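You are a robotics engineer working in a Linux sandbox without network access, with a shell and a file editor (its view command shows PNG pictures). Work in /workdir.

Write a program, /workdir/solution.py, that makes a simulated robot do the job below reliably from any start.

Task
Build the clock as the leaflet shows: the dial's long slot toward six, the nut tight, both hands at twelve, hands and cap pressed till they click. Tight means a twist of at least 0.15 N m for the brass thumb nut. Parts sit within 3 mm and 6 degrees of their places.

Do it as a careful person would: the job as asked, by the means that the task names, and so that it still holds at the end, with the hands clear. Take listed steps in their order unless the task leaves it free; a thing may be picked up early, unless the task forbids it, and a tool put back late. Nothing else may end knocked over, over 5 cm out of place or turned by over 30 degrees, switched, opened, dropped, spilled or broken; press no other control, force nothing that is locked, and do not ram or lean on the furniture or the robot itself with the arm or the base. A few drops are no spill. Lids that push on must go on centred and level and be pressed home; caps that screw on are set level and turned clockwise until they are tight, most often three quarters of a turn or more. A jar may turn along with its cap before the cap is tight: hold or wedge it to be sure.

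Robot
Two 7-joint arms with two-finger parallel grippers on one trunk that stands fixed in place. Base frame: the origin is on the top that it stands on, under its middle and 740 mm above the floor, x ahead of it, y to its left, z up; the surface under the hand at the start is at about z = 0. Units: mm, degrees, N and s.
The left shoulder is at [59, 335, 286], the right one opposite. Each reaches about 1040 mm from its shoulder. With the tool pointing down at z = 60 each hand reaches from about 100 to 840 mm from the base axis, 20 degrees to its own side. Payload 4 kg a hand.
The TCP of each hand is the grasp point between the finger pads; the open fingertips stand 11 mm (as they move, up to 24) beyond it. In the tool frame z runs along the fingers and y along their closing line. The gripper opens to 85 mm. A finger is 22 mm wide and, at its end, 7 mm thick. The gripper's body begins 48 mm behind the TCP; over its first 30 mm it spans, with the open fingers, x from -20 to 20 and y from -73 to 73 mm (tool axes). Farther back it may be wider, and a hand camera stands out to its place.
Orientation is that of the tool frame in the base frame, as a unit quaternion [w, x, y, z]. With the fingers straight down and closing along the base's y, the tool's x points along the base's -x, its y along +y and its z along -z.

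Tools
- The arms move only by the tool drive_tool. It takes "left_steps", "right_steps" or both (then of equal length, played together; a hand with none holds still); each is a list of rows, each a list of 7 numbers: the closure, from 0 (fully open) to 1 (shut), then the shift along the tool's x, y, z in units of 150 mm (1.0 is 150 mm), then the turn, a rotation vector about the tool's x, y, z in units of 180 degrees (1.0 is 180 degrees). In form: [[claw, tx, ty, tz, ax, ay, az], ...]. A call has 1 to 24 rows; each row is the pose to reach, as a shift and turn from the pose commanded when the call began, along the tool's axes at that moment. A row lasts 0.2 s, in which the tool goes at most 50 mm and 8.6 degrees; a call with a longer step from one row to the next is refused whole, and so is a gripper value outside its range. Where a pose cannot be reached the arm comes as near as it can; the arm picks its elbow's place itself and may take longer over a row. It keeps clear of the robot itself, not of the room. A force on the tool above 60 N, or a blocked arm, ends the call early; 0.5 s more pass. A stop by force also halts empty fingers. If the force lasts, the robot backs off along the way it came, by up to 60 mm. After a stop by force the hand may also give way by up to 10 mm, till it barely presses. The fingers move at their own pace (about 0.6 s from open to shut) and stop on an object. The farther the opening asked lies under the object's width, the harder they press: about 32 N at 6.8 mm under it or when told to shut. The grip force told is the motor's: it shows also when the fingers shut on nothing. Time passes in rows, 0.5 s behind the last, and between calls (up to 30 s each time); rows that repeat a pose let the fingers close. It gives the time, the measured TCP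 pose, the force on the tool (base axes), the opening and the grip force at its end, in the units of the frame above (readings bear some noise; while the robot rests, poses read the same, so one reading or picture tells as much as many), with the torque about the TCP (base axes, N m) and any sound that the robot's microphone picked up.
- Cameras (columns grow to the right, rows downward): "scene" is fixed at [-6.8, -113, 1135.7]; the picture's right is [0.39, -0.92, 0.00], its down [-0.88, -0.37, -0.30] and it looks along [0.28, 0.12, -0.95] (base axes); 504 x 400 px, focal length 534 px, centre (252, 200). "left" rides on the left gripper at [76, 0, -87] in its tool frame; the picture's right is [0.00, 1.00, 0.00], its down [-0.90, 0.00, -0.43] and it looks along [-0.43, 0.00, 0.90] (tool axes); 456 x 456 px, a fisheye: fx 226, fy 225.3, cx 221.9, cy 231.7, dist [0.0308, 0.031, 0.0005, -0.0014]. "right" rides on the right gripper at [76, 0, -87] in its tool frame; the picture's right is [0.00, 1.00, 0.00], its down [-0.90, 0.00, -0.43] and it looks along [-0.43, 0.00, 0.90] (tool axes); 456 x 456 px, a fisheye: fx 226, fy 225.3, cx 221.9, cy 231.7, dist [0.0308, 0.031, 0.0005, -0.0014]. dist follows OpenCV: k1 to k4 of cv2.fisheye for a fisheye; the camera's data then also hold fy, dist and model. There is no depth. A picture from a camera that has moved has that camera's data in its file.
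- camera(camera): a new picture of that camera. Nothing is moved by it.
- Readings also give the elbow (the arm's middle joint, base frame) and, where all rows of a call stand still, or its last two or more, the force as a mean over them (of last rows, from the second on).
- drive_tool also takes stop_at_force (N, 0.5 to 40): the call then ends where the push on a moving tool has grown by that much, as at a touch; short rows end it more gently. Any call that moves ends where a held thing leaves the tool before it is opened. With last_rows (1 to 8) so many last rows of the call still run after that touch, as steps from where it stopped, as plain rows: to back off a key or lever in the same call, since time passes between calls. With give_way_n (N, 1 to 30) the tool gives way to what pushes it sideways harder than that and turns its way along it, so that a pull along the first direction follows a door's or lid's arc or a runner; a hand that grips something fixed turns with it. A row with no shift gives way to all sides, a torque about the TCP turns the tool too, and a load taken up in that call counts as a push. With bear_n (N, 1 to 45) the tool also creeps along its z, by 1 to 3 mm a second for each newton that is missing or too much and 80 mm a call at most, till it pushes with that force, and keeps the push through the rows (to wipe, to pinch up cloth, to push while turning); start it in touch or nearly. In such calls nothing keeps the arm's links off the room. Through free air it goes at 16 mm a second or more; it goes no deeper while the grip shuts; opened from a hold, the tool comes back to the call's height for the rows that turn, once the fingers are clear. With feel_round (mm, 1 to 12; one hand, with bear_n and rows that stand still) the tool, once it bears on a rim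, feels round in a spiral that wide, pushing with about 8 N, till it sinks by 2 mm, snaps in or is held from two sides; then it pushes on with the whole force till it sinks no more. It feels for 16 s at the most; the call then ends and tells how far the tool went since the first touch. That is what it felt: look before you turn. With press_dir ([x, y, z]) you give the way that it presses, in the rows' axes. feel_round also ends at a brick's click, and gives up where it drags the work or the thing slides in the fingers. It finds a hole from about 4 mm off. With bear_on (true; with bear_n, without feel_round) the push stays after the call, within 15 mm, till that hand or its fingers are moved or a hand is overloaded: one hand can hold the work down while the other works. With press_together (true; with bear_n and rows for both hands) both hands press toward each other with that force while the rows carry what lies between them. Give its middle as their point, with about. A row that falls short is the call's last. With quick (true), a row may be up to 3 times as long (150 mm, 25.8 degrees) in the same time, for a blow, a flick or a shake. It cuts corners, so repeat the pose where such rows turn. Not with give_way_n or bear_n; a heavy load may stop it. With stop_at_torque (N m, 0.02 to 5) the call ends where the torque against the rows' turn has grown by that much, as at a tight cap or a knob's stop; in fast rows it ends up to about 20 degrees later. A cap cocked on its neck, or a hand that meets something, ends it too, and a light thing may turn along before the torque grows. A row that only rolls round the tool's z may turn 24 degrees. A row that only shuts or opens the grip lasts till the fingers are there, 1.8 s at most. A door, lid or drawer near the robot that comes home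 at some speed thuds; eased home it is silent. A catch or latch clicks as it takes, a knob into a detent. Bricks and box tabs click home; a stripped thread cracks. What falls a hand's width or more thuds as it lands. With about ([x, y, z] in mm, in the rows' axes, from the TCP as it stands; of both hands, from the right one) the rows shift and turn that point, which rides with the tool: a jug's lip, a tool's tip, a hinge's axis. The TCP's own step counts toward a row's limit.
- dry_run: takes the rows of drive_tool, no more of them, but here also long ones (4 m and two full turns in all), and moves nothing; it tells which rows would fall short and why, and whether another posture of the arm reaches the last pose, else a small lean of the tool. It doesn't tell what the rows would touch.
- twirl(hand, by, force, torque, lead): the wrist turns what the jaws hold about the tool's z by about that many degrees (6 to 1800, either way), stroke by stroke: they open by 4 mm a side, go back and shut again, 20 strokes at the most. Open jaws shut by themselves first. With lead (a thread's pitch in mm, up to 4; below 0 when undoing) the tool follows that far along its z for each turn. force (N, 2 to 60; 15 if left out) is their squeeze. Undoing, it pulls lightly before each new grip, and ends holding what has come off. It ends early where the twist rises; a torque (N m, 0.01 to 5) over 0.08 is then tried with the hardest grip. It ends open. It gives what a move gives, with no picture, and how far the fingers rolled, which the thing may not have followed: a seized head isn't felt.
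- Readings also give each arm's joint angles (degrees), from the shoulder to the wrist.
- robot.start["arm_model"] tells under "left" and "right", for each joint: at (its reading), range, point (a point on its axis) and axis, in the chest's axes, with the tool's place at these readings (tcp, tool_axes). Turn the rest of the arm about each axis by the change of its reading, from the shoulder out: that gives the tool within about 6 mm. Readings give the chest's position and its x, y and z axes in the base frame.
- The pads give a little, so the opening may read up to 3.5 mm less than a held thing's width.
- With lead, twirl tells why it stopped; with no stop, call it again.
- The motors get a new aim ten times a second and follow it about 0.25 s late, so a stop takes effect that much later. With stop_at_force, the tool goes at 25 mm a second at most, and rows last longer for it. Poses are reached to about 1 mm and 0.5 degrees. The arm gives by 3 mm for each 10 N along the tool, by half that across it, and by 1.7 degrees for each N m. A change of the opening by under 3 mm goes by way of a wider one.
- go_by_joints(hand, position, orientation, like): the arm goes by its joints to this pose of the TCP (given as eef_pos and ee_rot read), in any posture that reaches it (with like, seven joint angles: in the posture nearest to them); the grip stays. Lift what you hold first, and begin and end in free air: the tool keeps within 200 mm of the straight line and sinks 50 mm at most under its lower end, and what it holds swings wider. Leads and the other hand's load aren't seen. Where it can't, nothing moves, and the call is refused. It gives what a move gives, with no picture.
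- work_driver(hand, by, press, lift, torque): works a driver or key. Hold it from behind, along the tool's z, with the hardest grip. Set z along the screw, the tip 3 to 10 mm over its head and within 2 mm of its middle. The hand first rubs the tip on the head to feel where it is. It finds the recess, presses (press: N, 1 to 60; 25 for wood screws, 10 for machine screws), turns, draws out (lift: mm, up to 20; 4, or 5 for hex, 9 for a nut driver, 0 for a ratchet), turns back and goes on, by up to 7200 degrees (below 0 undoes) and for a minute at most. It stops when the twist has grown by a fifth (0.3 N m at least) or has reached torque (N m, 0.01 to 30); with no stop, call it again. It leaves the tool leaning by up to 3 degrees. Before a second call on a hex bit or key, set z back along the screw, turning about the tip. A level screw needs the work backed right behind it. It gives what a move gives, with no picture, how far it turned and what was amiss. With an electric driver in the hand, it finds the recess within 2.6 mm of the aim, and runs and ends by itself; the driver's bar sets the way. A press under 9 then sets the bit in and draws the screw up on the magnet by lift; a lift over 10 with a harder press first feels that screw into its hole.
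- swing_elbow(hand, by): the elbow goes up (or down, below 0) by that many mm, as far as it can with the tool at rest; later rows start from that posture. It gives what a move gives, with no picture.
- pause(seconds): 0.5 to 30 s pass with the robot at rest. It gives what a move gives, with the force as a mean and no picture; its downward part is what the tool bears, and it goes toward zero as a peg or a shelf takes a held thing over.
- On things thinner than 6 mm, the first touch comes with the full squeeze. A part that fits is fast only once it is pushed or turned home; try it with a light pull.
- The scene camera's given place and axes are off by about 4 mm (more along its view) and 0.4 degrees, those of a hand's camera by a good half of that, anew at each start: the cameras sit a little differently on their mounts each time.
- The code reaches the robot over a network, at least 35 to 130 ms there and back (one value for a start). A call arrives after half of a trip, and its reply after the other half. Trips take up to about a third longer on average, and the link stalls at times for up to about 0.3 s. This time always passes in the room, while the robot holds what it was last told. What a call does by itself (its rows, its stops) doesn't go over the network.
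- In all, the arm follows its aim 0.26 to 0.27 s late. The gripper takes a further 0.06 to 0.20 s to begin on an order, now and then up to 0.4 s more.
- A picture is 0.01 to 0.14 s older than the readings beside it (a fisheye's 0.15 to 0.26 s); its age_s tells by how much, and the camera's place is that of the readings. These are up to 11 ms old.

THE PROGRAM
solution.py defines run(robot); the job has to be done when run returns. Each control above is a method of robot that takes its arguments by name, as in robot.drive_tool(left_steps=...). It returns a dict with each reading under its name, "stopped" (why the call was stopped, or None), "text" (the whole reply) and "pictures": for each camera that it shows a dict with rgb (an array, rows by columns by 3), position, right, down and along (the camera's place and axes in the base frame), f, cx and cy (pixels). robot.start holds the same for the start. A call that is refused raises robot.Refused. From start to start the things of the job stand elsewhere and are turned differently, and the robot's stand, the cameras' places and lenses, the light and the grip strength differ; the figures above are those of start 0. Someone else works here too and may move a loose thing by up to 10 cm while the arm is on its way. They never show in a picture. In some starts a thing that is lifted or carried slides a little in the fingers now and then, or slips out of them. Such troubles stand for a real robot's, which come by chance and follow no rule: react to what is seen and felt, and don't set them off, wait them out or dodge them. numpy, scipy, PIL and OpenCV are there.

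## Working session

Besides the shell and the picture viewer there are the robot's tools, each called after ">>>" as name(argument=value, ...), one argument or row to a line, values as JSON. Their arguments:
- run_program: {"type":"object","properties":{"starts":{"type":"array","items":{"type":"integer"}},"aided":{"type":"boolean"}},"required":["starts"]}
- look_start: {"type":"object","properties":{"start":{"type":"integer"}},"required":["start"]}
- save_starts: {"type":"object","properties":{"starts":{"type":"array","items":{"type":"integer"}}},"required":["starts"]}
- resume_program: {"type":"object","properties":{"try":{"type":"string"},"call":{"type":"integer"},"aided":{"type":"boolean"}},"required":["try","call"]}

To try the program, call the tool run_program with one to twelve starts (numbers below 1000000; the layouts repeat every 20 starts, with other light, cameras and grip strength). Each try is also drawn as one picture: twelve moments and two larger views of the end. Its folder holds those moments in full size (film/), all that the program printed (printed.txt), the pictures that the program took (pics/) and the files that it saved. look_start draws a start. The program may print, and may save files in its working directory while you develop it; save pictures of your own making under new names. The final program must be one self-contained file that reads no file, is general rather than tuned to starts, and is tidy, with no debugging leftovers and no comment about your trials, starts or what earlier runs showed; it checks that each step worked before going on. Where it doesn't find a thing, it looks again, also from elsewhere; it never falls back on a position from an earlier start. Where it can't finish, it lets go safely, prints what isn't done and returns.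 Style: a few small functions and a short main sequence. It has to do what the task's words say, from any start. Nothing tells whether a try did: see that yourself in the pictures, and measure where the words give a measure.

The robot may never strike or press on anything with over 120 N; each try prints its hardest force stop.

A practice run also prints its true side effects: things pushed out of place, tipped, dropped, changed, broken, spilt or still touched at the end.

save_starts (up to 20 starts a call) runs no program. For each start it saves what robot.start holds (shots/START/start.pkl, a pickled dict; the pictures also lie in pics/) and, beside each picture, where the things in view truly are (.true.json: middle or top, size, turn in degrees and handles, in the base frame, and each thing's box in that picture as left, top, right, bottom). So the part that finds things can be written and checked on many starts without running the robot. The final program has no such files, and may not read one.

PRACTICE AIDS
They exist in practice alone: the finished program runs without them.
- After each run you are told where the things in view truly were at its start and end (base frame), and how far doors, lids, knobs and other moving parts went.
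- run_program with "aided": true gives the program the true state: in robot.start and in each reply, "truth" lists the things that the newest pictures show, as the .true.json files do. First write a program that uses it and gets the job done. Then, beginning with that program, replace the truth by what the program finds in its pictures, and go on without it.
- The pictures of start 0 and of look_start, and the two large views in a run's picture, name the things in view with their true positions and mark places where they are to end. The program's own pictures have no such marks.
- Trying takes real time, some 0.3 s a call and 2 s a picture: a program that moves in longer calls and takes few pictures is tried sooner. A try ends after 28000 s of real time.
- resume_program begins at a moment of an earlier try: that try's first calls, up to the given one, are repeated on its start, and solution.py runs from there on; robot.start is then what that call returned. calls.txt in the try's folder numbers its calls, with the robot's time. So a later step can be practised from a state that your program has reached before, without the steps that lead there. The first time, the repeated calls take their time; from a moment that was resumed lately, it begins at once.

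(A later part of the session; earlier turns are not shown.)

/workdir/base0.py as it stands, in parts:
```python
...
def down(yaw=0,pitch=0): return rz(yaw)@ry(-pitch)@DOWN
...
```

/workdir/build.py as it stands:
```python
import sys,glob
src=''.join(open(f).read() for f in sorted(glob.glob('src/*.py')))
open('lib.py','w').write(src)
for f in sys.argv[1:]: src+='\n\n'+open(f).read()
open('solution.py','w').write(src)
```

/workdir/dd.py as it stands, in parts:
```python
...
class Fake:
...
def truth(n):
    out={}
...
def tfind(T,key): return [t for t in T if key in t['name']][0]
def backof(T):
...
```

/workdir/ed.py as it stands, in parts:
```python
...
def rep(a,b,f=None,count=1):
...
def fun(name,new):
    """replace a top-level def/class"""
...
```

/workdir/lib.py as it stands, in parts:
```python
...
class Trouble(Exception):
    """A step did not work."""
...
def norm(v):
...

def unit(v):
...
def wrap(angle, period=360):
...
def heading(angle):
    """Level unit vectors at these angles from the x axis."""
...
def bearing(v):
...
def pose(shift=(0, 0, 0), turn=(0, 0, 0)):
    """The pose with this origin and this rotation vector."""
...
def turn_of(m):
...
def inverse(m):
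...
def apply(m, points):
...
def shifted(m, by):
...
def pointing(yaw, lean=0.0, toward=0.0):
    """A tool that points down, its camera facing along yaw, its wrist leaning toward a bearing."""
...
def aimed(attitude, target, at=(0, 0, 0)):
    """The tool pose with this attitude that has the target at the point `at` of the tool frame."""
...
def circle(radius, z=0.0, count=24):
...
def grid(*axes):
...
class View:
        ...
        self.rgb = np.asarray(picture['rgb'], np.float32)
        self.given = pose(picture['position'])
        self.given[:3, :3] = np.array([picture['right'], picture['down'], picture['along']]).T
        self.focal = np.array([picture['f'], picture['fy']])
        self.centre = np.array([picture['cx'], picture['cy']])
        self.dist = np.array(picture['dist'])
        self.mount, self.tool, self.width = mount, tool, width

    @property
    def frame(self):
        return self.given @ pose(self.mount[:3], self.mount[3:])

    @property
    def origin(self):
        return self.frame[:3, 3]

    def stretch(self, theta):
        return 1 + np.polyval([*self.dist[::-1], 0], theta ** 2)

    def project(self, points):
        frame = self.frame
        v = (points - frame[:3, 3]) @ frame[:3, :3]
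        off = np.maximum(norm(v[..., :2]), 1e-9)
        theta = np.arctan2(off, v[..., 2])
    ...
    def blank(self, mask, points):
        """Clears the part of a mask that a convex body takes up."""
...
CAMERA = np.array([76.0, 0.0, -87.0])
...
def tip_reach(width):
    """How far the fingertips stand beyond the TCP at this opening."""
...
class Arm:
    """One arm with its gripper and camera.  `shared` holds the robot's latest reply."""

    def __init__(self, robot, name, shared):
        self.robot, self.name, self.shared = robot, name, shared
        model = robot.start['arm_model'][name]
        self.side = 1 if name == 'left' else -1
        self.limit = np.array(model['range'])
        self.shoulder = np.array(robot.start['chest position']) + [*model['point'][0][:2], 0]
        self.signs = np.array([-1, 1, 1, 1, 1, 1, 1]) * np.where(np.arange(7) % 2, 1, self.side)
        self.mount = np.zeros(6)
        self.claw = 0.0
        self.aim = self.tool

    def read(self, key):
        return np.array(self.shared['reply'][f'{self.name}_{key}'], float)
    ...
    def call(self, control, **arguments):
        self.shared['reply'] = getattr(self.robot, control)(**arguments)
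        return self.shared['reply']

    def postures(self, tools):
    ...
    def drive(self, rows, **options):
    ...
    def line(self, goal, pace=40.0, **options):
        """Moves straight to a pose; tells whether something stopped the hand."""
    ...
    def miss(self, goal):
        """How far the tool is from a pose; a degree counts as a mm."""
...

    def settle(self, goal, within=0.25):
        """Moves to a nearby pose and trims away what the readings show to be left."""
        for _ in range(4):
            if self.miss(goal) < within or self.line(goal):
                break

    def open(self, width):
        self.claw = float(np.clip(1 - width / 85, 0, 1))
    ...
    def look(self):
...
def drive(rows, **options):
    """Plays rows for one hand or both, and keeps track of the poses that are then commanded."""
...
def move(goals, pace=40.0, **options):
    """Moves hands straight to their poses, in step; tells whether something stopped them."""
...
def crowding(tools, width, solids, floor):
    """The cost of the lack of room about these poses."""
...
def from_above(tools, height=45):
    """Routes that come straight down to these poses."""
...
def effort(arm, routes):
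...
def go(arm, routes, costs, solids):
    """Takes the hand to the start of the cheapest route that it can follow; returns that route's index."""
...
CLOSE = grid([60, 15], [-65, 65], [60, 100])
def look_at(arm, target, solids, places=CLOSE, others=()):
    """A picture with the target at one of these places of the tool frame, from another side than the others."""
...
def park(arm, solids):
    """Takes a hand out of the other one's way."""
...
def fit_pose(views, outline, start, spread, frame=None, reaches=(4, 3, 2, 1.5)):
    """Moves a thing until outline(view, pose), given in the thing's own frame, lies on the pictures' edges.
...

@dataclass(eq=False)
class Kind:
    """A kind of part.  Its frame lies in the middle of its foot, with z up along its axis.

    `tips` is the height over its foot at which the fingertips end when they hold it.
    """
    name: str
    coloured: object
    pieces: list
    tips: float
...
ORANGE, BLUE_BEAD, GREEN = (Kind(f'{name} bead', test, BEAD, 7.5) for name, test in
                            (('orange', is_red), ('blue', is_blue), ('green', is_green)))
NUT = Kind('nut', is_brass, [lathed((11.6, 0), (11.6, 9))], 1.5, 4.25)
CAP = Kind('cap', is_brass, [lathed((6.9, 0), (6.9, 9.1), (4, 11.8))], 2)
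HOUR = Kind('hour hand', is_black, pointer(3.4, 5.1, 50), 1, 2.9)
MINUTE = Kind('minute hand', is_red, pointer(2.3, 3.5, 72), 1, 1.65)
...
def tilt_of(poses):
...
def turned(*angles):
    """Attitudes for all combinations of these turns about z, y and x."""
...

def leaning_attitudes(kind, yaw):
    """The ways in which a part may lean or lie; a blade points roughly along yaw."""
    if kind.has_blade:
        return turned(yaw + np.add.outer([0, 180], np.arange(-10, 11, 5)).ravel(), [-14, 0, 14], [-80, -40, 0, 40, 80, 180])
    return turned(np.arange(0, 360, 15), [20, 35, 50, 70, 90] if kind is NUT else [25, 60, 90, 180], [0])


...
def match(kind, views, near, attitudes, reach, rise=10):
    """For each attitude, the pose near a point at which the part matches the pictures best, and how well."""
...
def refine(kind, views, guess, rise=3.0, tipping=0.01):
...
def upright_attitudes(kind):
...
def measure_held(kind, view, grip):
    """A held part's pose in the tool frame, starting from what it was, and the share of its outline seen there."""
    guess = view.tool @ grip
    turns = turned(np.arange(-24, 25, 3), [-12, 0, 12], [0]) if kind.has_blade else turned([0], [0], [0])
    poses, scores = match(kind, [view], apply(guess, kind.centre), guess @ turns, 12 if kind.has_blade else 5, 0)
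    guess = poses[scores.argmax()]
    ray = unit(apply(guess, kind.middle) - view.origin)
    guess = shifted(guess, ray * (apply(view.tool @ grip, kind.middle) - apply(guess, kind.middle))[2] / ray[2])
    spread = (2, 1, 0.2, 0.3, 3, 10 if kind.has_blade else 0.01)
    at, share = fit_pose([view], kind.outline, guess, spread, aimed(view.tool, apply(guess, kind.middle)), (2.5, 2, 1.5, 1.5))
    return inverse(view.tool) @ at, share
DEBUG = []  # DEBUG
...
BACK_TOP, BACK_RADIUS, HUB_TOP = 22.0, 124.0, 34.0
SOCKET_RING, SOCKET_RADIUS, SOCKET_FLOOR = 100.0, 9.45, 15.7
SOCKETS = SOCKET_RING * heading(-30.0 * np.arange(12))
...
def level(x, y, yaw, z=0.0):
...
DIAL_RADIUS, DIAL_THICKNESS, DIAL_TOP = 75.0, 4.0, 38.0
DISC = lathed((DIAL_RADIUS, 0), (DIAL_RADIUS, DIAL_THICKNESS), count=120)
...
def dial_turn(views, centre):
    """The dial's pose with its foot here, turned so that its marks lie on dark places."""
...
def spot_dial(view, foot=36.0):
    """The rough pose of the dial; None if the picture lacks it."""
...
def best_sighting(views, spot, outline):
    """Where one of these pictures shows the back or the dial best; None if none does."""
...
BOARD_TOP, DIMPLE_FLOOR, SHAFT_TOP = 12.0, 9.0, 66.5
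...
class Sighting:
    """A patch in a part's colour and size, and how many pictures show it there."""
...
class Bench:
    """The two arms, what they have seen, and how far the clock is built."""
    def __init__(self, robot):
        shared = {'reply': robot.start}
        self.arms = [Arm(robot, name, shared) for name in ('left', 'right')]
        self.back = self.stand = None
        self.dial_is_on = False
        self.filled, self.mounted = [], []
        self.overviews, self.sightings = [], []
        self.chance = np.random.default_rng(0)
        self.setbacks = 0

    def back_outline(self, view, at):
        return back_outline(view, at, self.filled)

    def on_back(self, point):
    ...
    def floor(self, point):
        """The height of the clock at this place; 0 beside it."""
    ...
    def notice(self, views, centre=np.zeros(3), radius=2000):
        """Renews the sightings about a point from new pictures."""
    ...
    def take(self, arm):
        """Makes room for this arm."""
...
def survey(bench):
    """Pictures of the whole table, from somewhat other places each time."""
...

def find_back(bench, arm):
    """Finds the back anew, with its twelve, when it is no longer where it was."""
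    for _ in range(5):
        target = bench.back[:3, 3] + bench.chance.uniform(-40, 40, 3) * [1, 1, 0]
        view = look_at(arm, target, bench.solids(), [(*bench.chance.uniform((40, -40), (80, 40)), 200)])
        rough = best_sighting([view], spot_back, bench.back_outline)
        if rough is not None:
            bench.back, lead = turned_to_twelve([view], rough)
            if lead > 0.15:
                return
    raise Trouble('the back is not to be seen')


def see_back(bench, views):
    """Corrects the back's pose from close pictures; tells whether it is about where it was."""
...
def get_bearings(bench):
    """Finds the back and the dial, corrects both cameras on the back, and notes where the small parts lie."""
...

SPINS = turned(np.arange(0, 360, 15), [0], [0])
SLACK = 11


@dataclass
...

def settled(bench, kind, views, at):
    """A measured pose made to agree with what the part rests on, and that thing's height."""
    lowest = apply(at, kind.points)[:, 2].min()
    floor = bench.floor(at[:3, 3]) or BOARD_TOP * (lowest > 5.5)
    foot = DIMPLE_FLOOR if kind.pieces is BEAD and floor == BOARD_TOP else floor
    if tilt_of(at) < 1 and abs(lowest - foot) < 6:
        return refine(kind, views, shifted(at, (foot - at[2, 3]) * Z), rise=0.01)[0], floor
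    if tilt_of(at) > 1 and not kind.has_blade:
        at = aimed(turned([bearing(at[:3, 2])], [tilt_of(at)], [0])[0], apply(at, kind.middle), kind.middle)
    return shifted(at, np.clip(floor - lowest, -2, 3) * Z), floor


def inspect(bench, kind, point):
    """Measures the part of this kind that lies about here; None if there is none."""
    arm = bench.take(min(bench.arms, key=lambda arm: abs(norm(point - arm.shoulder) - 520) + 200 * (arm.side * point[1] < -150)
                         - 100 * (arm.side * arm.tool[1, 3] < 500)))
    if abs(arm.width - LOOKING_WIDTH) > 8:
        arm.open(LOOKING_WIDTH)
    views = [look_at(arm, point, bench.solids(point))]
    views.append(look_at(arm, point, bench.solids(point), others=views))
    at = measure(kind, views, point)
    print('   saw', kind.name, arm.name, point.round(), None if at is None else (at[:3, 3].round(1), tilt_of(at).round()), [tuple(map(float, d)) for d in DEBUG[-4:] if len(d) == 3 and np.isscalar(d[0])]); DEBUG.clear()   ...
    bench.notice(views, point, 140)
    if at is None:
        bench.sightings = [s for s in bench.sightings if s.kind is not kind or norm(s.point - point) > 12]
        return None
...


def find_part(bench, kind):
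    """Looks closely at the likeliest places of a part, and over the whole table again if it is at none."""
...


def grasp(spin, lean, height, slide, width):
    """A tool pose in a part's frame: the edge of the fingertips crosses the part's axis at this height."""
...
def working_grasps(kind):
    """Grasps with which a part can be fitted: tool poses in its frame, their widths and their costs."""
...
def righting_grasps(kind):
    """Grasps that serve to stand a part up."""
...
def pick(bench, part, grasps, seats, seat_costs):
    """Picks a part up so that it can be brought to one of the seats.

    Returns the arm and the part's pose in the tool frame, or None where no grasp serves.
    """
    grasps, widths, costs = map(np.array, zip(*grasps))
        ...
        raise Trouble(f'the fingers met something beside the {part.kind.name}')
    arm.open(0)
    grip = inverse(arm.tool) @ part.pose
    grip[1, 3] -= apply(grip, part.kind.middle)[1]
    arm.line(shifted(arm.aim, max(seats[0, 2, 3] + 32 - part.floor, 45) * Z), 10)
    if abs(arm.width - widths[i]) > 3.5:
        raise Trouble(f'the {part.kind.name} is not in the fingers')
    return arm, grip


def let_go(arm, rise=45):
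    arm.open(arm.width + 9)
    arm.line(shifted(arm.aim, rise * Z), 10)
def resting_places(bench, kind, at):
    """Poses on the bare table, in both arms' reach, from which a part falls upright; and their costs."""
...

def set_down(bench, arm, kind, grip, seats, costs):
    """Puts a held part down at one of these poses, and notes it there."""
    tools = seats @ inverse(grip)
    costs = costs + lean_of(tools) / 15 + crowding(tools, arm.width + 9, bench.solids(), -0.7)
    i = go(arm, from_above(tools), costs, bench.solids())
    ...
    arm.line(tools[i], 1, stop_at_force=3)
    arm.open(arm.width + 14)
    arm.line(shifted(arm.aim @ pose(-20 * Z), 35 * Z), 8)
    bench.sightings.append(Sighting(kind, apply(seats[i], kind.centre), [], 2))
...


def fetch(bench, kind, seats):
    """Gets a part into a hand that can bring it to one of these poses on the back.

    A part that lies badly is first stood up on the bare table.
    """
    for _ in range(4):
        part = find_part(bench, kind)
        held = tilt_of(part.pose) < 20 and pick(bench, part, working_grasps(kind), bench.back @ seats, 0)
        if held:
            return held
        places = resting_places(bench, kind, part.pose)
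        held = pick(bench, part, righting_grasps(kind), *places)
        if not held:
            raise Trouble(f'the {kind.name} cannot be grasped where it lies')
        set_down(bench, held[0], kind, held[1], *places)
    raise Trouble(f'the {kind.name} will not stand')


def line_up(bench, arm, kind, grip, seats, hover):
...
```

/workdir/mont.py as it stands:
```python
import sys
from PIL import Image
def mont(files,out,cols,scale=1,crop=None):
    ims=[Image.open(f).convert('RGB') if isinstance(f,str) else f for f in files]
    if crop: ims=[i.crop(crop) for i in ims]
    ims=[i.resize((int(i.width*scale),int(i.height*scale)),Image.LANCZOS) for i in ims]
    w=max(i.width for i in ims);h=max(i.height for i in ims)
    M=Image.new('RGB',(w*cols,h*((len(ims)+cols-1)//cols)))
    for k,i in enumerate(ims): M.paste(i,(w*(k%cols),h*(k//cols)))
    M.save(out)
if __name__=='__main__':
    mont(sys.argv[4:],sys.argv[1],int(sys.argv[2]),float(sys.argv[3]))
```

View /workdir/v/a.png

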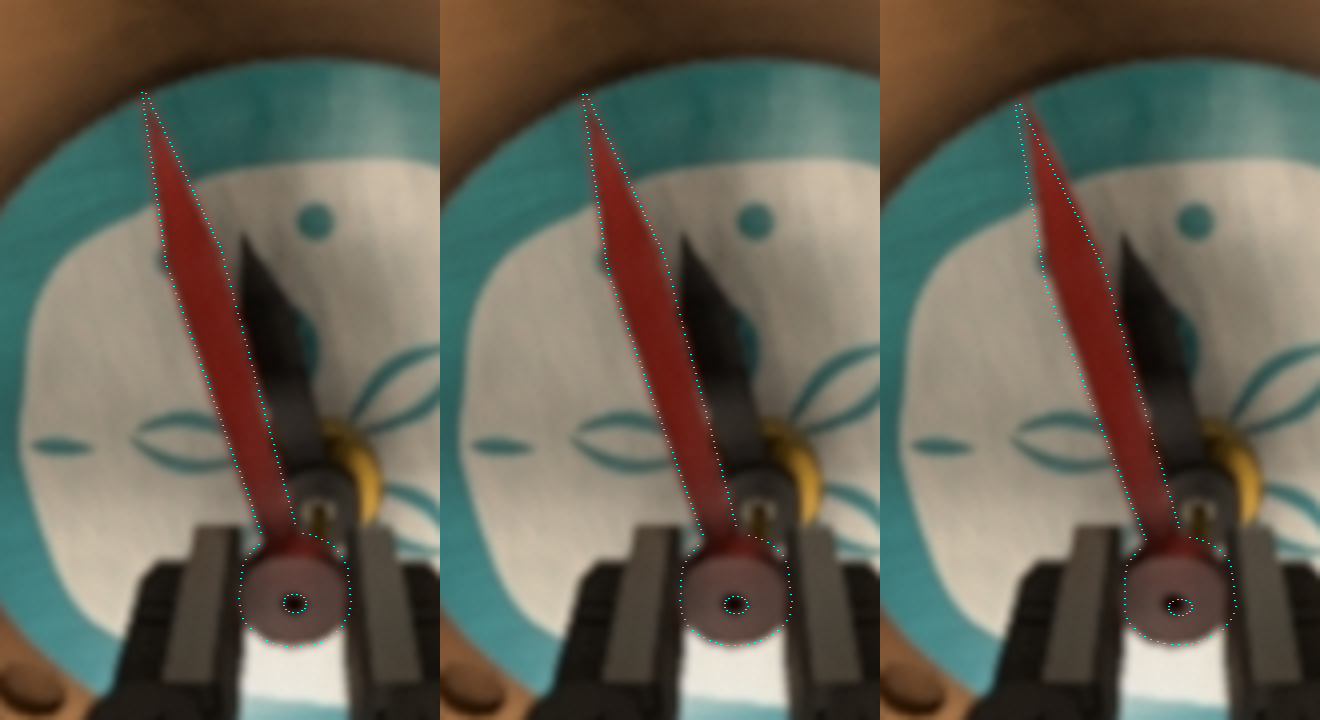

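```bash
cd /workdir && cp -r src src_old_1600 && cat > t/ed1.py <<'EOF'
import sys; sys.path.insert(0,'.')
from ed import *
rep('''    turns = turned(np.arange(-24, 25, 3), [-12, 0, 12], [0]) if kind.has_blade else turned([0], [0], [0])
''','''    turns = turned(np.arange(-24, 25, 2) if kind.has_blade else [0], [0], [0])
''')
rep("spread = (2, 1, 0.2, 0.3, 3, 10 if kind.has_blade else 0.01)","spread = (2, 1, 0.2, 0.01, 0.01, 10 if kind.has_blade else 0.01)")
rep('''    def settle(self, goal, within=0.25):
        """Moves to a nearby pose and trims away what the readings show to be left."""
        for _ in range(4):
            if self.miss(goal) < within or self.line(goal):
                break

''','')
rep('''        self.shared['reply'] = getattr(self.robot, control)(**arguments)
        return self.shared['reply']
''','''        reply = self.shared['reply'] = getattr(self.robot, control)(**arguments)
        self.shared['sounds'] += f" {reply.get('heard') or ''}"
        if reply.get('heard') or reply['stopped']: print('     ~', control, reply.get('heard'), str(reply['stopped'])[:70])  # DEBUG
        return reply
''')
rep('''`shared` holds the robot's latest reply."""''','''`shared` holds the robot's latest reply and all sounds so far."""''')
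rep('''        self.claw = 0.0
        self.aim = self.tool
''','''        self.claw = 0.0
        self.aim = self.tool
        self.held = None
''')
rep('''        shared = {'reply': robot.start}
        self.arms = [Arm(robot, name, shared) for name in ('left', 'right')]
''','''        self.shared = {'reply': robot.start, 'sounds': ''}
        self.arms = [Arm(robot, name, self.shared) for name in ('left', 'right')]
''')
rep('''    def back_outline(self, view, at):
        return back_outline(view, at, self.filled)
''','''    @property
    def clicked(self):
        """Whether a part has snapped home since the sounds were cleared, and has not come off again."""
        return self.shared['sounds'].rfind('snap') > self.shared['sounds'].rfind('pop')

    def back_outline(self, view, at):
        return back_outline(view, at, self.filled)
''')
# ---- handling
fun('find_part','''
def strays(bench, kind):
    """The places on the dial that look most like this part."""
    arm, centre = bench.take(clock_arm(bench)), bench.back[:3, 3] + DIAL_TOP * Z + kind.middle
    views = two_looks(bench, arm, centre, 45)
    poses, scores = match(kind, views, centre, upright_attitudes(kind)[::2], 60, 0)
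    return [Sighting(kind, apply(poses[scores.argmax()], kind.centre), views)]


def find_part(bench, kind):
    """Looks closely at the likeliest places of a part, and over the whole table again if it is at none."""
    def promise(sighting):
        on_clock = sighting.likeness > 0.5 and bench.floor(sighting.point) > 0
        return sighting.likeness + 0.3 * on_clock + 0.06 * bench.setbacks * bench.chance.random()

    for _ in range(3):
        for _ in range(5):
            best = max((s for s in bench.sightings if s.kind is kind and s.likeness > 0.38), key=promise, default=None)
            if best is None:
                break
            bench.sightings.remove(best)
            part = inspect(bench, kind, best.point)
            if part:
                return part
        survey(bench)
        bench.notice(bench.overviews)
        bench.sightings += strays(bench, kind)
    raise Trouble(f'no {kind.name} is to be found')
''')
rep('''    views = [look_at(arm, point, bench.solids(point))]
    views.append(look_at(arm, point, bench.solids(point), others=views))
''','''    views = two_looks(bench, arm, point)
''')
rep('''def find_back(bench, arm):''','''def two_looks(bench, arm, point, farther=0):
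    """Two close pictures of a point, from different sides."""
    first = look_at(arm, point, bench.solids(), CLOSE + farther * Z)
    return [first, look_at(arm, point, bench.solids(), CLOSE + farther * Z, [first])]


def clock_arm(bench):
    """The arm that works best over the shaft."""
    tools = from_above(aimed(SPINS @ pointing(0), bench.back[:3, 3] + 60 * Z))
    return min(bench.arms, key=lambda arm: np.median(effort(arm, tools)) + (arm.side * arm.tool[1, 3] > 500))


def find_back(bench, arm):''')
rep('''SPINS = turned(np.arange(0, 360, 15), [0], [0])
SLACK''','SLACK')
rep('''def leaning_attitudes(kind, yaw):''','''SPINS = turned(np.arange(0, 360, 15), [0], [0])


def leaning_attitudes(kind, yaw):''')
rep('''    arm.open(0)
    grip = inverse(arm.tool) @ part.pose
    grip[1, 3] -= apply(grip, part.kind.middle)[1]
    arm.line(shifted(arm.aim, max(seats[0, 2, 3] + 32 - part.floor, 45) * Z), 10)
    if abs(arm.width - widths[i]) > 3.5:
        raise Trouble(f'the {part.kind.name} is not in the fingers')
    return arm, grip
''','''    arm.open(0)
    print('   width', arm.width, widths[i])  # DEBUG
    if abs(arm.width - widths[i]) > 3.5:
        raise Trouble(f'the {part.kind.name} is not in the fingers')
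    grip = inverse(arm.tool) @ part.pose
    grip[1, 3] -= apply(grip, part.kind.middle)[1]
    arm.held = Held(part.kind, grip, arm.width)
    arm.line(shifted(arm.aim, max(seats[0, 2, 3] + 32 - part.floor, 45) * Z), 10)
    check_hold(arm)
    return arm
''')
rep('''    Returns the arm and the part's pose in the tool frame, or None where no grasp serves.
''','''    Returns the arm that holds it, or None where no grasp serves.
''')
rep('''def settled(bench''','''@dataclass
class Held:
    """A part in the fingers, its pose in the tool frame, and their opening when they took it."""
    kind: Kind
    grip: np.ndarray
    width: float


def settled(bench''')
fun('let_go','''
def check_hold(arm):
    if abs(arm.width - arm.held.width) > 2:
        raise Trouble(f'the {arm.held.kind.name} slipped in the fingers')


def let_go(arm, rise=45):
    arm.held = None
    arm.open(arm.width + 9)
    arm.line(shifted(arm.aim, rise * Z), 10)
''')
rep('''def set_down(bench, arm, kind, grip, seats, costs):
    """Puts a held part down at one of these poses, and notes it there."""
    tools = seats @ inverse(grip)
''','''def set_down(bench, arm, seats, costs):
    """Puts the held part down at one of these poses, and notes it there."""
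    kind, tools = arm.held.kind, seats @ inverse(arm.held.grip)
''')
rep('''    arm.open(arm.width + 14)
''','''    arm.held = None
    arm.open(arm.width + 14)
''')
fun('fetch','''
def fetch(bench, kind, seats):
    """Gets a part into a hand that can bring it to one of these poses on the back; returns that arm.

    A part that lies badly is first stood up on the bare table.
    """
    for _ in range(4):
        part = find_part(bench, kind)
        arm = tilt_of(part.pose) < 20 and pick(bench, part, working_grasps(kind), bench.back @ seats, 0)
        if arm:
            return arm
        places = resting_places(bench, kind, part.pose)
        arm = pick(bench, part, righting_grasps(kind), *places)
        if not arm:
            raise Trouble(f'the {kind.name} cannot be grasped where it lies')
        set_down(bench, arm, *places)
    raise Trouble(f'the {kind.name} will not stand')
''')
fun('line_up','''
def line_up(bench, arm, seats, hover):
    """Holds a part over its seat and measures both in one picture; returns the tool pose that seats it."""
    held = arm.held
    for _ in range(3):
        tools, seat = bench.back @ seats @ inverse(held.grip), apply(bench.back, seats[0, :3, 3])
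        off_centre = norm((apply(tools, CAMERA[None])[:, 0] - bench.back[:3, 3])[:, :2])
        costs = off_centre / 40 + crowding(tools, arm.width + 9, bench.solids(seat), bench.floor(seat) - 3)
        i = go(arm, from_above(tools, hover), costs, bench.solids())
        check_hold(arm)
        view = arm.look()
        if see_back(bench, [view]):
            seen, share = measure_held(held.kind, view, held.grip)
            print('   held', held.kind.name, seen[:3, 3] - held.grip[:3, 3], turn_of(seen @ inverse(held.grip)), round(share, 2))  # DEBUG
            if share > 0.45:
                held.grip = seen
            return bench.back @ seats[i] @ inverse(held.grip)
        find_back(bench, arm)
    raise Trouble('the back is not to be seen')


def lower(goals, step, force, slack):
    """Lowers a held part to these poses of the hands, and tries a little to each side where it is stopped.

    Returns the offset with which it came within `slack` of the goal, or None.
    """
    def short():
        return np.mean([arm.tool[2, 3] - goal[2, 3] for arm, goal in goals.items()])

    height = short()
    for offset in AROUND * step:
        move({arm: shifted(goal, offset + height * Z) for arm, goal in goals.items()}, 4)
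        move({arm: shifted(goal, offset) for arm, goal in goals.items()}, force / 6, stop_at_force=force)
        print('   lower', offset[:2], round(short(), 1), *[(a.tool[:2, 3] - goals[a][:2, 3], a.read('contact_force')) for a in goals])  # DEBUG
        if short() < slack:
            return offset
        height = short() + 2
        move({arm: shifted(goal, offset + height * Z) for arm, goal in goals.items()}, 3)
    return None
''')
rep('''SLACK = 11
''','''SLACK = 11
AROUND = np.vstack([np.zeros(3), circle(1, 0, 6), circle(2, 0, 12), np.zeros(3), circle(1.4, 0, 7), circle(3, 0, 16)])
''')
EOF
python3 t/ed1.py
cat > src/i_steps.py <<'EOF'


# ---------------------------------------------------------------- the dial

CRADLE_WIDTH, CRADLE_DEPTH = 66, 7
THREAD_TOP = 47.0


def cradle(side, lean, gap=0.0):
    """The pose, from the dial's foot, of an open hand whose slanting finger edges bear its rim from one side."""
    touch = heading(side) * (np.sqrt(DIAL_RADIUS ** 2 - CRADLE_WIDTH ** 2 / 4) + gap)
    return aimed(pointing(side, lean, side), touch, (11, 0, tip_reach(CRADLE_WIDTH) - CRADLE_DEPTH))


@dataclass
class Cradle:
    """Both hands about the dial: each one's side and lean, and how far they stand off its rim."""
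    hands: dict
    gap: float = 0.0

    def poses(self, at, more=0.0):
        return {arm: at @ cradle(side, lean, self.gap + more) for arm, (side, lean) in self.hands.items()}

    @property
    def squeeze(self):
        return sum(-arm.read('contact_force')[:2] @ unit(arm.tool[:2, 0]) for arm in self.hands)

    @property
    def hang(self):
        """How far the fingers reach under the dial."""
        return max(heading(lean)[:2] @ (CRADLE_DEPTH, 22) for _, lean in self.hands.values())


def dial_stops(bench, start, turn):
    """The poses through which the cradle goes, from above the dial's stand down to the back."""
    end = level(*bench.back[:2, 3], turn)
    return np.array([shifted(start, 60 * Z), start, shifted(end, 90 * Z), shifted(end, 40 * Z)])


def choose_cradle(bench, start, wanted):
    """The best way to bear the dial, and by how much to turn it on the way."""
    options = grid(range(50, 175, 5), (15, 22, 30, 37))
    skew = np.abs(options[:, None, 0] - options[:, 0])
    solids = [s for s in bench.solids() if norm(s[:2] - start[:2, 3]) > 10]
    sides = [options, options + (180, 0)]
    poses = [np.array([cradle(*option, 5) for option in side]) for side in sides]
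    room = [crowding(start @ hand, CRADLE_WIDTH, solids, BOARD_TOP) + options[:, 1] / 5
            + bench.chance.random(len(options)) * bench.setbacks for hand in poses]
    turns = np.array([np.clip(wanted, -30, 30), 0, -20, 20, -40, 40])
    totals = []
    for turn in turns:
        left, right = (effort(arm, dial_stops(bench, start, turn) @ hand[:, None]) + cost
                       for arm, hand, cost in zip(bench.arms, poses, room))
        totals.append(left[:, None] + right + np.where(skew <= 20, skew / 3, np.inf) + abs(turn) / 10 + 3 * (turn != wanted))
    if not np.isfinite(np.min(totals)):
        raise Trouble('the hands have no room beside the dial')
    k, *picks = np.unravel_index(np.argmin(totals), np.shape(totals))
    return Cradle({arm: side[i] for arm, side, i in zip(bench.arms, sides, picks)}), turns[k]


def see_dial(bench, arm, centre):
    """The pose of the dial that lies about here, or None; and the two pictures taken of it."""
    views = two_looks(bench, arm, centre, 45)
    rough = best_sighting(views, lambda view: spot_dial(view, centre[2]), dial_outline)
    if rough is None:
        return None, views
    at, share = fit_pose(views, dial_outline, dial_turn(views, rough[:3, 3]), (10, 10, 5, 0.001, 0.001, 10))
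    print('   dial', at[:3, 3], bearing(at[:3, 0]).round(1), round(share, 2))  # DEBUG
    return at if share > 0.45 else None, views


def close_cradle(bench, hands, start, turn):
    """Brings both hands down beside the dial and together till they bear on its rim."""
    for arm in bench.arms[::-1]:
        arm.open(CRADLE_WIDTH)
        route = [hands.poses(stop, 35 * (k == 0))[arm] for k, stop in enumerate(dial_stops(bench, start, turn))]
        go(arm, [route], 0, bench.solids())
    move(hands.poses(shifted(start, 20 * Z), 8), 15, stop_at_force=6)
    if move(hands.poses(start, 8), 2, stop_at_force=4):
        raise Trouble('the fingers met something beside the dial')
    for hands.gap in np.arange(1.5, -8, -0.7):
        move(hands.poses(start), 4)
        if hands.squeeze > 11:
            return
    raise Trouble('the dial is not between the hands')


def carry_dial(hands, start, end):
    """Takes the cradle to another pose, in steps so short that its hands stay as far apart."""
    change = inverse(start) @ end
    for share in np.linspace(0, 1, 2 + int(norm(turn_of(change)) / 8))[1:]:
        move(hands.poses(start @ pose(change[:3, 3] * share, turn_of(change) * share)), 15)
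    print('   squeeze', hands.squeeze)  # DEBUG
    if hands.squeeze < 3:
        raise Trouble('the dial slipped from the hands')


def line_up_dial(bench, hands, at, grip):
    """Holds the dial over the shaft and measures both; returns the cradle's pose that centres it."""
    for _ in range(4):
        above = level(*bench.back[:2, 3], bearing(at[:3, 0]), SHAFT_TOP + 10)
        carry_dial(hands, at, shifted(above, 10 * Z))
        carry_dial(hands, above, above)
        views = [arm.look() for arm in bench.arms]
        held, share = fit_pose(views, dial_outline, above @ grip, (5, 5, 1, 1, 1, 5), reaches=(6, 4, 2, 1.5))
        print('   held dial', held[:3, 3] - above[:3, 3], turn_of(held), round(share, 2))  # DEBUG
        for view in views:
            view.blank(view.free, apply(held, DISC * 1.02))
        if see_back(bench, views):
            error = wrap(bearing(bench.back[:3, 0]) - bearing(held[:3, 0]))
            centre = bench.back[:3, 3] + above[:3, 3] - held[:3, 3]
            return level(*centre[:2], bearing(above[:3, 0]) + error * (abs(error) < 8))
        at = shifted(above, 50 * Z)
        carry_dial(hands, above, at)
        found = best_sighting([arm.look() for arm in bench.arms], spot_back, bench.back_outline)
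        if found is not None:
            bench.back = found @ level(0, 0, 30 * np.round(bearing((inverse(found) @ bench.back)[:3, 0]) / 30))
    raise Trouble('the back is not to be seen under the dial')


def fit_dial(bench):
    """Lifts the dial from its stand with both hands and lets it down over the shaft."""
    dial, views = see_dial(bench, bench.take(bench.arms[1]), bench.stand[:3, 3])
    if dial is None:
        get_bearings(bench)
        raise Trouble('the dial is not where it was')
    start = bench.stand = level(*dial[:2, 3], 0, bench.stand[2, 3])
    bench.notice(views, start[:3, 3], 160)
    hands, turn = choose_cradle(bench, start, wrap(bearing(bench.back[:3, 0]) - bearing(dial[:3, 0])))
    print('   cradle', list(hands.hands.values()), turn)  # DEBUG
    close_cradle(bench, hands, start, turn)
    move(hands.poses(shifted(start, 14 * Z)), 4)
    carry_dial(hands, start, shifted(start, 54 * Z))
    lifted = level(*bench.back[:2, 3], turn, 90)
    carry_dial(hands, shifted(start, 54 * Z), lifted)
    seat = line_up_dial(bench, hands, lifted, level(0, 0, bearing(dial[:3, 0])))
    move(hands.poses(shifted(seat, (SHAFT_TOP + 4) * Z)), 4)
    offset = lower(hands.poses(shifted(seat, (THREAD_TOP - 3) * Z)), 1.2, 4, 1)
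    if offset is not None:
        seat = shifted(seat, offset + max(HUB_TOP, BACK_TOP + hands.hang + 1) * Z)
        move(hands.poses(seat), 1, stop_at_force=4)
    seat = bench.arms[0].aim @ inverse(hands.poses(np.eye(4))[bench.arms[0]])
    move(hands.poses(seat, 2.5), 1)
    open_both(bench)
    move(hands.poses(shifted(seat, 3 * Z), 12), 3)
    move(hands.poses(shifted(seat, 80 * Z), 35), 20)
    bench.dial_is_on = True


def open_both(bench):
    for arm in bench.arms:
        arm.claw = 0.0
    drive({arm: [[0] * 7] for arm in bench.arms})


def dial_error(bench, arm):
    """By how much the dial on the shaft has to turn to have its long slot toward six."""
    dial, views = see_dial(bench, arm, bench.back[:3, 3] + HUB_TOP * Z)
    if not see_back(bench, views):
        find_back(bench, arm)
        dial, views = see_dial(bench, arm, bench.back[:3, 3] + HUB_TOP * Z)
        see_back(bench, views)
    if dial is None or norm(dial[:3, 3] - bench.back[:3, 3] - HUB_TOP * Z) > 4:
        raise Trouble('the dial is not on the shaft')
    return wrap(bearing(bench.back[:3, 0]) - bearing(dial[:3, 0]))


def spin_dial(bench, arm, by):
    """Turns the dial on the shaft with two fingertips."""
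    arm.open(CRADLE_WIDTH)
    face = bench.back[:3, 3] + DIAL_TOP * Z
    tools = aimed(SPINS @ pointing(0), face, (0, 0, tip_reach(CRADLE_WIDTH)))
    routes = np.stack([shifted(tools, 40 * Z), tools @ pose(turn=-by / 2 * Z), tools @ pose(turn=-by * Z)], 1)
    tool = tools[go(arm, routes, 0, bench.solids())]
    arm.line(shifted(tool, 4 * Z), 10, stop_at_force=5)
    arm.line(shifted(tool, -4 * Z), 0.5, stop_at_force=3)
    arm.line(shifted(arm.aim, -1.7 * Z))
    print('   spin', round(by, 1), arm.tool[2, 3] - tool[2, 3], arm.read('contact_force'))  # DEBUG
    arm.line(arm.aim @ pose(turn=-by * Z))
    print('   spun', arm.read('contact_force'), arm.read('ft_torque'))  # DEBUG
    arm.line(shifted(arm.aim, 40 * Z), 10)


def set_dial(bench):
    """Turns the dial till its long slot points to six."""
    arm = bench.take(clock_arm(bench))
    find_back(bench, arm)
    for _ in range(8):
        error = dial_error(bench, arm)
        if abs(error) < 2:
            return
        spin_dial(bench, arm, np.clip(error + np.sign(error), -80, 80))
    raise Trouble('the dial does not turn to its place')
EOF
cat > src/j_main.py <<'EOF'


# ---------------------------------------------------------------- nut, beads, hands and cap

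NUT_START, PITCH, TIGHT = 45.5, 1.25, 0.2
MEETS = {HOUR: 54.5, MINUTE: 66.3, CAP: 66.3}
HOME = {NUT: DIAL_TOP, HOUR: 47.9, MINUTE: 54.3, CAP: 61.0}


def see_on_shaft(bench, arm, kind):
    """The pose, in the back's frame, of this part on the shaft; None if it isn't there."""
    foot = (HOME[kind] + 3) * Z
    for _ in range(3):
        views = two_looks(bench, arm, bench.back[:3, 3] + foot + kind.middle, 10)
        if see_back(bench, views):
            attitudes = bench.back @ upright_attitudes(kind)
            poses, scores = match(kind, views, apply(bench.back, foot + kind.centre), attitudes, 14 if kind.has_blade else 3)
            at, share = refine(kind, views, poses[scores.argmax()])
            at = inverse(bench.back) @ at
            print('   on shaft', kind.name, at[:3, 3], bearing(at[:3, 0]).round(1), round(share, 2), round(float(scores.max()), 2))  # DEBUG
            return at if share > 0.4 and scores.max() > 0.4 and norm(at[:2, 3]) < 2.5 and at[2, 3] > HOME[kind] - 2 else None
        find_back(bench, arm)
    raise Trouble('the back is not to be seen')


def reach_on_shaft(bench, arm, kind, at, spins):
    """Brings the open fingers down about a part on the shaft."""
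    arm.open(2 * kind.radius + SLACK)
    tools = bench.back @ pose(at[2, 3] * Z) @ spins @ grasp(bearing(at[:3, 0]), 0, kind.tips + 1, 0, 2 * kind.radius)
    arm.line(tools[go(arm, from_above(tools), 0, bench.solids())], 2, stop_at_force=4)


def screw(arm, turns):
    """Turns the nut clockwise by whole turns, or back; tells whether it came tight."""
    for _ in range(abs(turns)):
        way = int(np.sign(turns))
        reply = arm.call('twirl', hand=arm.name, by=360 * way, force=15, torque=TIGHT if way > 0 else 1, lead=PITCH * way)
        arm.aim, arm.claw = arm.tool, 1 - arm.width / 85
        print('   twirl', arm.tool[:3, 3], arm.read('ft_torque'), reply['stopped'])  # DEBUG
        if reply['stopped']:
            break
    let_go(arm)
    return 'torque' in str(reply['stopped'])


def start_nut(bench):
    """Sets the nut on the thread and gives it a first turn."""
    if not (bench.setbacks and see_on_shaft(bench, bench.take(clock_arm(bench)), NUT) is not None):
        seats = shifted(SPINS, NUT_START * Z)
        arm = fetch(bench, NUT, seats)
        tool = line_up(bench, arm, seats, 32)
        arm.line(shifted(tool, 24 * Z), 5)
        if lower({arm: shifted(tool, -0.5 * Z)}, 1, 4, 2) is None:
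            raise Trouble('the nut does not go over the shaft')
        arm.held = None
        arm.open(arm.width + 7)
        arm.line(aimed(pointing(bearing(-tool[:3, 0])), bench.back[:3, 3] + arm.aim[2, 3] * Z))
        screw(arm, 1)
        if see_on_shaft(bench, arm, NUT) is None:
            raise Trouble('the nut is not on the shaft')
    bench.mounted.append(NUT)


def tighten_nut(bench):
    """Screws the nut down till it is tight; where the dial has turned with it, loosens it and begins again."""
    arm = bench.take(clock_arm(bench))
    tight = False
    for _ in range(6):
        nut = see_on_shaft(bench, arm, NUT)
        if nut is None:
            raise Trouble('the nut is not on the shaft')
        tight = tight and nut[2, 3] < DIAL_TOP + 2
        if tight and abs(dial_error(bench, arm)) < 4:
            return
        reach_on_shaft(bench, arm, NUT, nut, SPINS)
        if tight:
            screw(arm, -1)
            set_dial(bench)
        tight = not tight and screw(bench.take(arm), int(max(nut[2, 3] - DIAL_TOP, 0) / PITCH) + 2)
    raise Trouble('the nut does not come tight')


def is_in_socket(bench, arm, kind, hour):
    """Whether this kind of bead stands in this socket: seen from where the hand is, or else from other sides."""
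    views = [arm.look()]
    for _ in range(3):
        if not see_back(bench, views[-1:]):
            find_back(bench, arm)
        else:
            seat = bench.back @ pose(SOCKETS[hour] + SOCKET_FLOOR * Z)
            poses, scores = match(kind, views[-1:], apply(seat, kind.centre), seat[None], 8, 0)
            print('   socket', hour, (poses[0] - seat)[:2, 3], round(float(scores[0]), 2))  # DEBUG
            if scores[0] > 0.45 and norm((poses[0] - seat)[:2, 3]) < 2.5:
                return True
        views.append(look_at(arm, apply(bench.back, SOCKETS[hour] + BACK_TOP * Z), bench.solids(), others=views))
    return False


def fit_bead(bench, kind, hour):
    seats = shifted(SPINS, SOCKETS[hour] + SOCKET_FLOOR * Z)
    arm = fetch(bench, kind, seats)
    tool = line_up(bench, arm, seats, 30)
    arm.line(shifted(tool, 10 * Z), 4, stop_at_force=6)
    if lower({arm: tool}, 1.2, 8, 3) is None:
        raise Trouble(f'the {kind.name} does not go into its socket')
    let_go(arm, 40)
    if not is_in_socket(bench, arm, kind, hour):
        raise Trouble(f'the {kind.name} is not in its socket')
    bench.filled.append(hour)


def press(bench, arm, lowest, hardest):
    """Pushes down in small steps till a part clicks, the tool is this low or the push this hard."""
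    while not bench.clicked and arm.aim[2, 3] > lowest and arm.read('contact_force')[2] < hardest:
        if arm.line(shifted(arm.aim, -0.7 * Z)):
            break
        print('    press', round(arm.tool[2, 3] - lowest, 1), arm.read('contact_force'))  # DEBUG


def thread_on(bench, kind):
    """Puts a hand or the cap over the end of its shaft and pushes it down."""
    seats = shifted(SPINS[:1 if kind.has_blade else None], HOME[kind] * Z)
    arm = fetch(bench, kind, seats)
    tool = line_up(bench, arm, seats, 78 - HOME[kind])
    arm.line(shifted(tool, (SHAFT_TOP + 3 - HOME[kind]) * Z), 5)
    if lower({arm: shifted(tool, max(MEETS[kind] - 4 - HOME[kind], 2.3) * Z)}, 0.8, 2.5, 1.3) is None:
        raise Trouble(f'the {kind.name} does not go over its shaft')
    press(bench, arm, tool[2, 3] - 6, 14)
    let_go(arm)


def press_home(bench, arm, kind, at):
    """Presses a part on the shaft down with the fingertips, one on each side of the pin."""
    arm.open(7)
    top = bench.back[:3, 3] + (HOME[kind] + kind.height) * Z
    tools = aimed(SPINS @ pointing(0), top, (0, 0, tip_reach(7)))
    tool = tools[go(arm, from_above(tools), 0, bench.solids())]
    arm.line(shifted(tool, (at[2, 3] - HOME[kind] + 3) * Z), 3, stop_at_force=4)
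    press(bench, arm, tool[2, 3] - 10, 22)
    arm.line(shifted(arm.aim, 45 * Z), 10)


def turn_hand(bench, arm, kind, at):
    """Turns a clock hand on its shaft to twelve."""
    reach_on_shaft(bench, arm, kind, at, turned([-15, 0, 15, 165, 180, 195], [0], [0]))
    arm.open(0)
    arm.line(arm.aim @ pose(turn=bearing(at[:3, 0]) * Z))
    let_go(arm)


def fit_on_shaft(bench, kind):
    """Fits a clock hand or the cap, and mends its angle and its seat till both are right."""
    if not bench.setbacks:
        bench.shared['sounds'] = ''
    if not bench.setbacks or see_on_shaft(bench, bench.take(clock_arm(bench)), kind) is None:
        thread_on(bench, kind)
    arm = bench.take(clock_arm(bench))
    for _ in range(5):
        at = see_on_shaft(bench, arm, kind)
        if at is None:
            raise Trouble(f'the {kind.name} is not on the shaft')
        if abs(bearing(at[:3, 0])) > 3.5:
            turn_hand(bench, arm, kind, at)
        elif not bench.clicked or at[2, 3] > HOME[kind] + 2:
            press_home(bench, arm, kind, at)
        else:
            return bench.mounted.append(kind)
    raise Trouble(f'the {kind.name} does not click home at twelve')


# ---------------------------------------------------------------- the whole job

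def free_hands(bench):
    """Lifts the hands off the work and puts down what they still hold."""
    for arm in bench.arms:
        if arm.held is None or arm.width < 2:
            arm.held = None
            arm.open(max(arm.width + 6, 20))
    move({arm: shifted(arm.aim, np.clip(130 - arm.aim[2, 3], 0, 70) * Z) for arm in bench.arms}, 8)
    for arm in bench.arms:
        if arm.held:
            set_down(bench, bench.take(arm), *resting_places(bench, arm.held.kind, arm.tool @ arm.held.grip))


def persist(bench, step, *arguments):
    """Does a step; after trouble, frees the hands, looks over the table and begins it anew."""
    for bench.setbacks in range(7):
        try:
            if bench.setbacks:
                free_hands(bench)
            if bench.setbacks and bench.sightings:
                survey(bench)
                bench.notice(bench.overviews)
            step(bench, *arguments)
            return True
        except (Trouble, bench.arms[0].robot.Refused) as trouble:
            print(f'Trouble: {trouble}.')
    return False


def stand_clear(bench):
    free_hands(bench)
    for arm in bench.arms:
        park(arm, bench.solids())


STEPS = [('finding the parts', get_bearings),
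         ('the dial on the shaft', fit_dial),
         ('the long slot toward six', set_dial),
         ('the nut on the thread', start_nut),
         ('the nut tight', tighten_nut),
         ('the orange bead at 12', fit_bead, ORANGE, 0),
         *[(f'a blue bead at {hour}', fit_bead, BLUE_BEAD, hour) for hour in (3, 6, 9)],
         *[(f'a green bead at {hour}', fit_bead, GREEN, hour) for hour in range(12) if hour % 3],
         *[(f'the {kind.name}', fit_on_shaft, kind) for kind in (HOUR, MINUTE, CAP)]]


def run(robot):
    bench = Bench(robot)
    left = list(STEPS)
    while left and persist(bench, *left[0][1:]):
        print('== done', left[0][0], bench.shared['reply']['time'])  # DEBUG
        left.pop(0)
    persist(bench, stand_clear)
    print('Not done: ' + ', '.join(step[0] for step in left) + '.' if left else 'The clock is built.')
EOF
cat > t/h.py <<'EOF'
import builtins, time
np.set_printoptions(precision=1,suppress=True,linewidth=160)
_log=open('log.txt','a')
def print(*a):
    builtins.print(*a,file=_log,flush=True)
    if str(a[0]).startswith(('Trouble','Not done','The clock')): builtins.print(*a, f'[cpu {time.process_time():.0f}]')
def tr(a,key): print([(t['name'],t['centre'],t['yaw'],t['tilt']) for t in a.shared['reply'].get('truth',[]) if key in t['name']])
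EOF
python3 build.py t/h.py && python3 -c "import lib" && python3 -m pyflakes lib.py
cat > t/c1.py <<'EOF'
import sys; sys.path.insert(0,'.')
from dd import *
import time
for n in range(20):
    F=Fake(n); B=Bench(F); T=truth(n)
    try:
        c,yaw=backof(T); d=tfind(T,'dial')
    except Exception as e: print(n,'no truth'); continue
    B.back=level(*c[:2],yaw); B.stand=level(*d['centre'][:2],0,36)
    if n==0: B.sightings=[Sighting(CAP,np.array([342,-319,10.]),[],2)]
    t=time.time(); h,turn=choose_cradle(B,B.stand,wrap(yaw-d['yaw']-90))
    print(n,c[:2].round(),round(yaw),B.stand[:2,3].round(),list(h.hands.values()),turn,round(time.time()-t,1))
EOF
python3 t/c1.py
```

```text
0 [254. -72.] -8 [ 413. -395.] [array([95., 15.]), array([275.,  15.])] 40.0 0.1
1 [ 352. -130.] 0 [ 395. -438.] [array([105.,  15.]), array([285.,  15.])] 2.0 0.1
2 [293. -95.] 185 [ 363. -395.] [array([105.,  15.]), array([285.,  15.])] 0.0 0.1
3 [ 352. -130.] 0 [ 415. -437.] [array([105.,  15.]), array([285.,  15.])] -1.0 0.1
4 [302. -80.] 0 [ 370. -376.] [array([105.,  15.]), array([285.,  15.])] 0.0 0.1
5 [302. -46.] 0 [ 363. -345.] [array([105.,  15.]), array([285.,  15.])] 0.0 0.1
6 [ 252. -130.] 0 [ 313. -445.] [array([105.,  15.]), array([285.,  15.])] 20.0 0.1
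7 [ 352. -180.] 0 [ 413. -495.] [array([105.,  30.]), array([285.,  15.])] 0.0 0.1
8 [ 249. -143.] -3 [ 313. -445.] [array([105.,  15.]), array([285.,  15.])] 40.0 0.1
9 [ 352. -130.] 0 [ 410. -460.] [array([105.,  22.]), array([285.,  15.])] 3.0 0.0
10 [352. -30.] 0 [ 418. -337.] [array([95., 15.]), array([275.,  15.])] -3.0 0.1
11 [352. -80.] 0 [ 408. -387.] [array([100.,  15.]), array([280.,  15.])] -2.0 0.0
12 [354. -25.] 0 [ 413. -345.] [array([95., 15.]), array([275.,  15.])] 0.0 0.0
13 [ 352. -130.] 0 [ 413. -445.] [array([105.,  22.]), array([285.,  15.])] 0.0 0.0
14 [ 352. -130.] 0 [ 414. -441.] [array([105.,  22.]), array([285.,  15.])] 0.0 0.1
15 [ 352. -230.] 0 [ 413. -545.] [array([100.,  37.]), array([280.,  15.])] 0.0 0.1
16 [352. -30.] 0 [ 413. -345.] [array([95., 15.]), array([275.,  15.])] 0.0 0.1
17 [ 372. -147.] 176 [ 413. -445.] [array([95., 22.]), array([275.,  15.])] 0.0 0.1
18 [352. -30.] 0 [ 414. -328.] [array([90., 15.]), array([270.,  15.])] -3.0 0.1
19 [ 352. -130.] 0 [ 413. -445.] [array([105.,  22.]), array([285.,  15.])] 0.0 0.1
python3.13: No module named pyflakes
```

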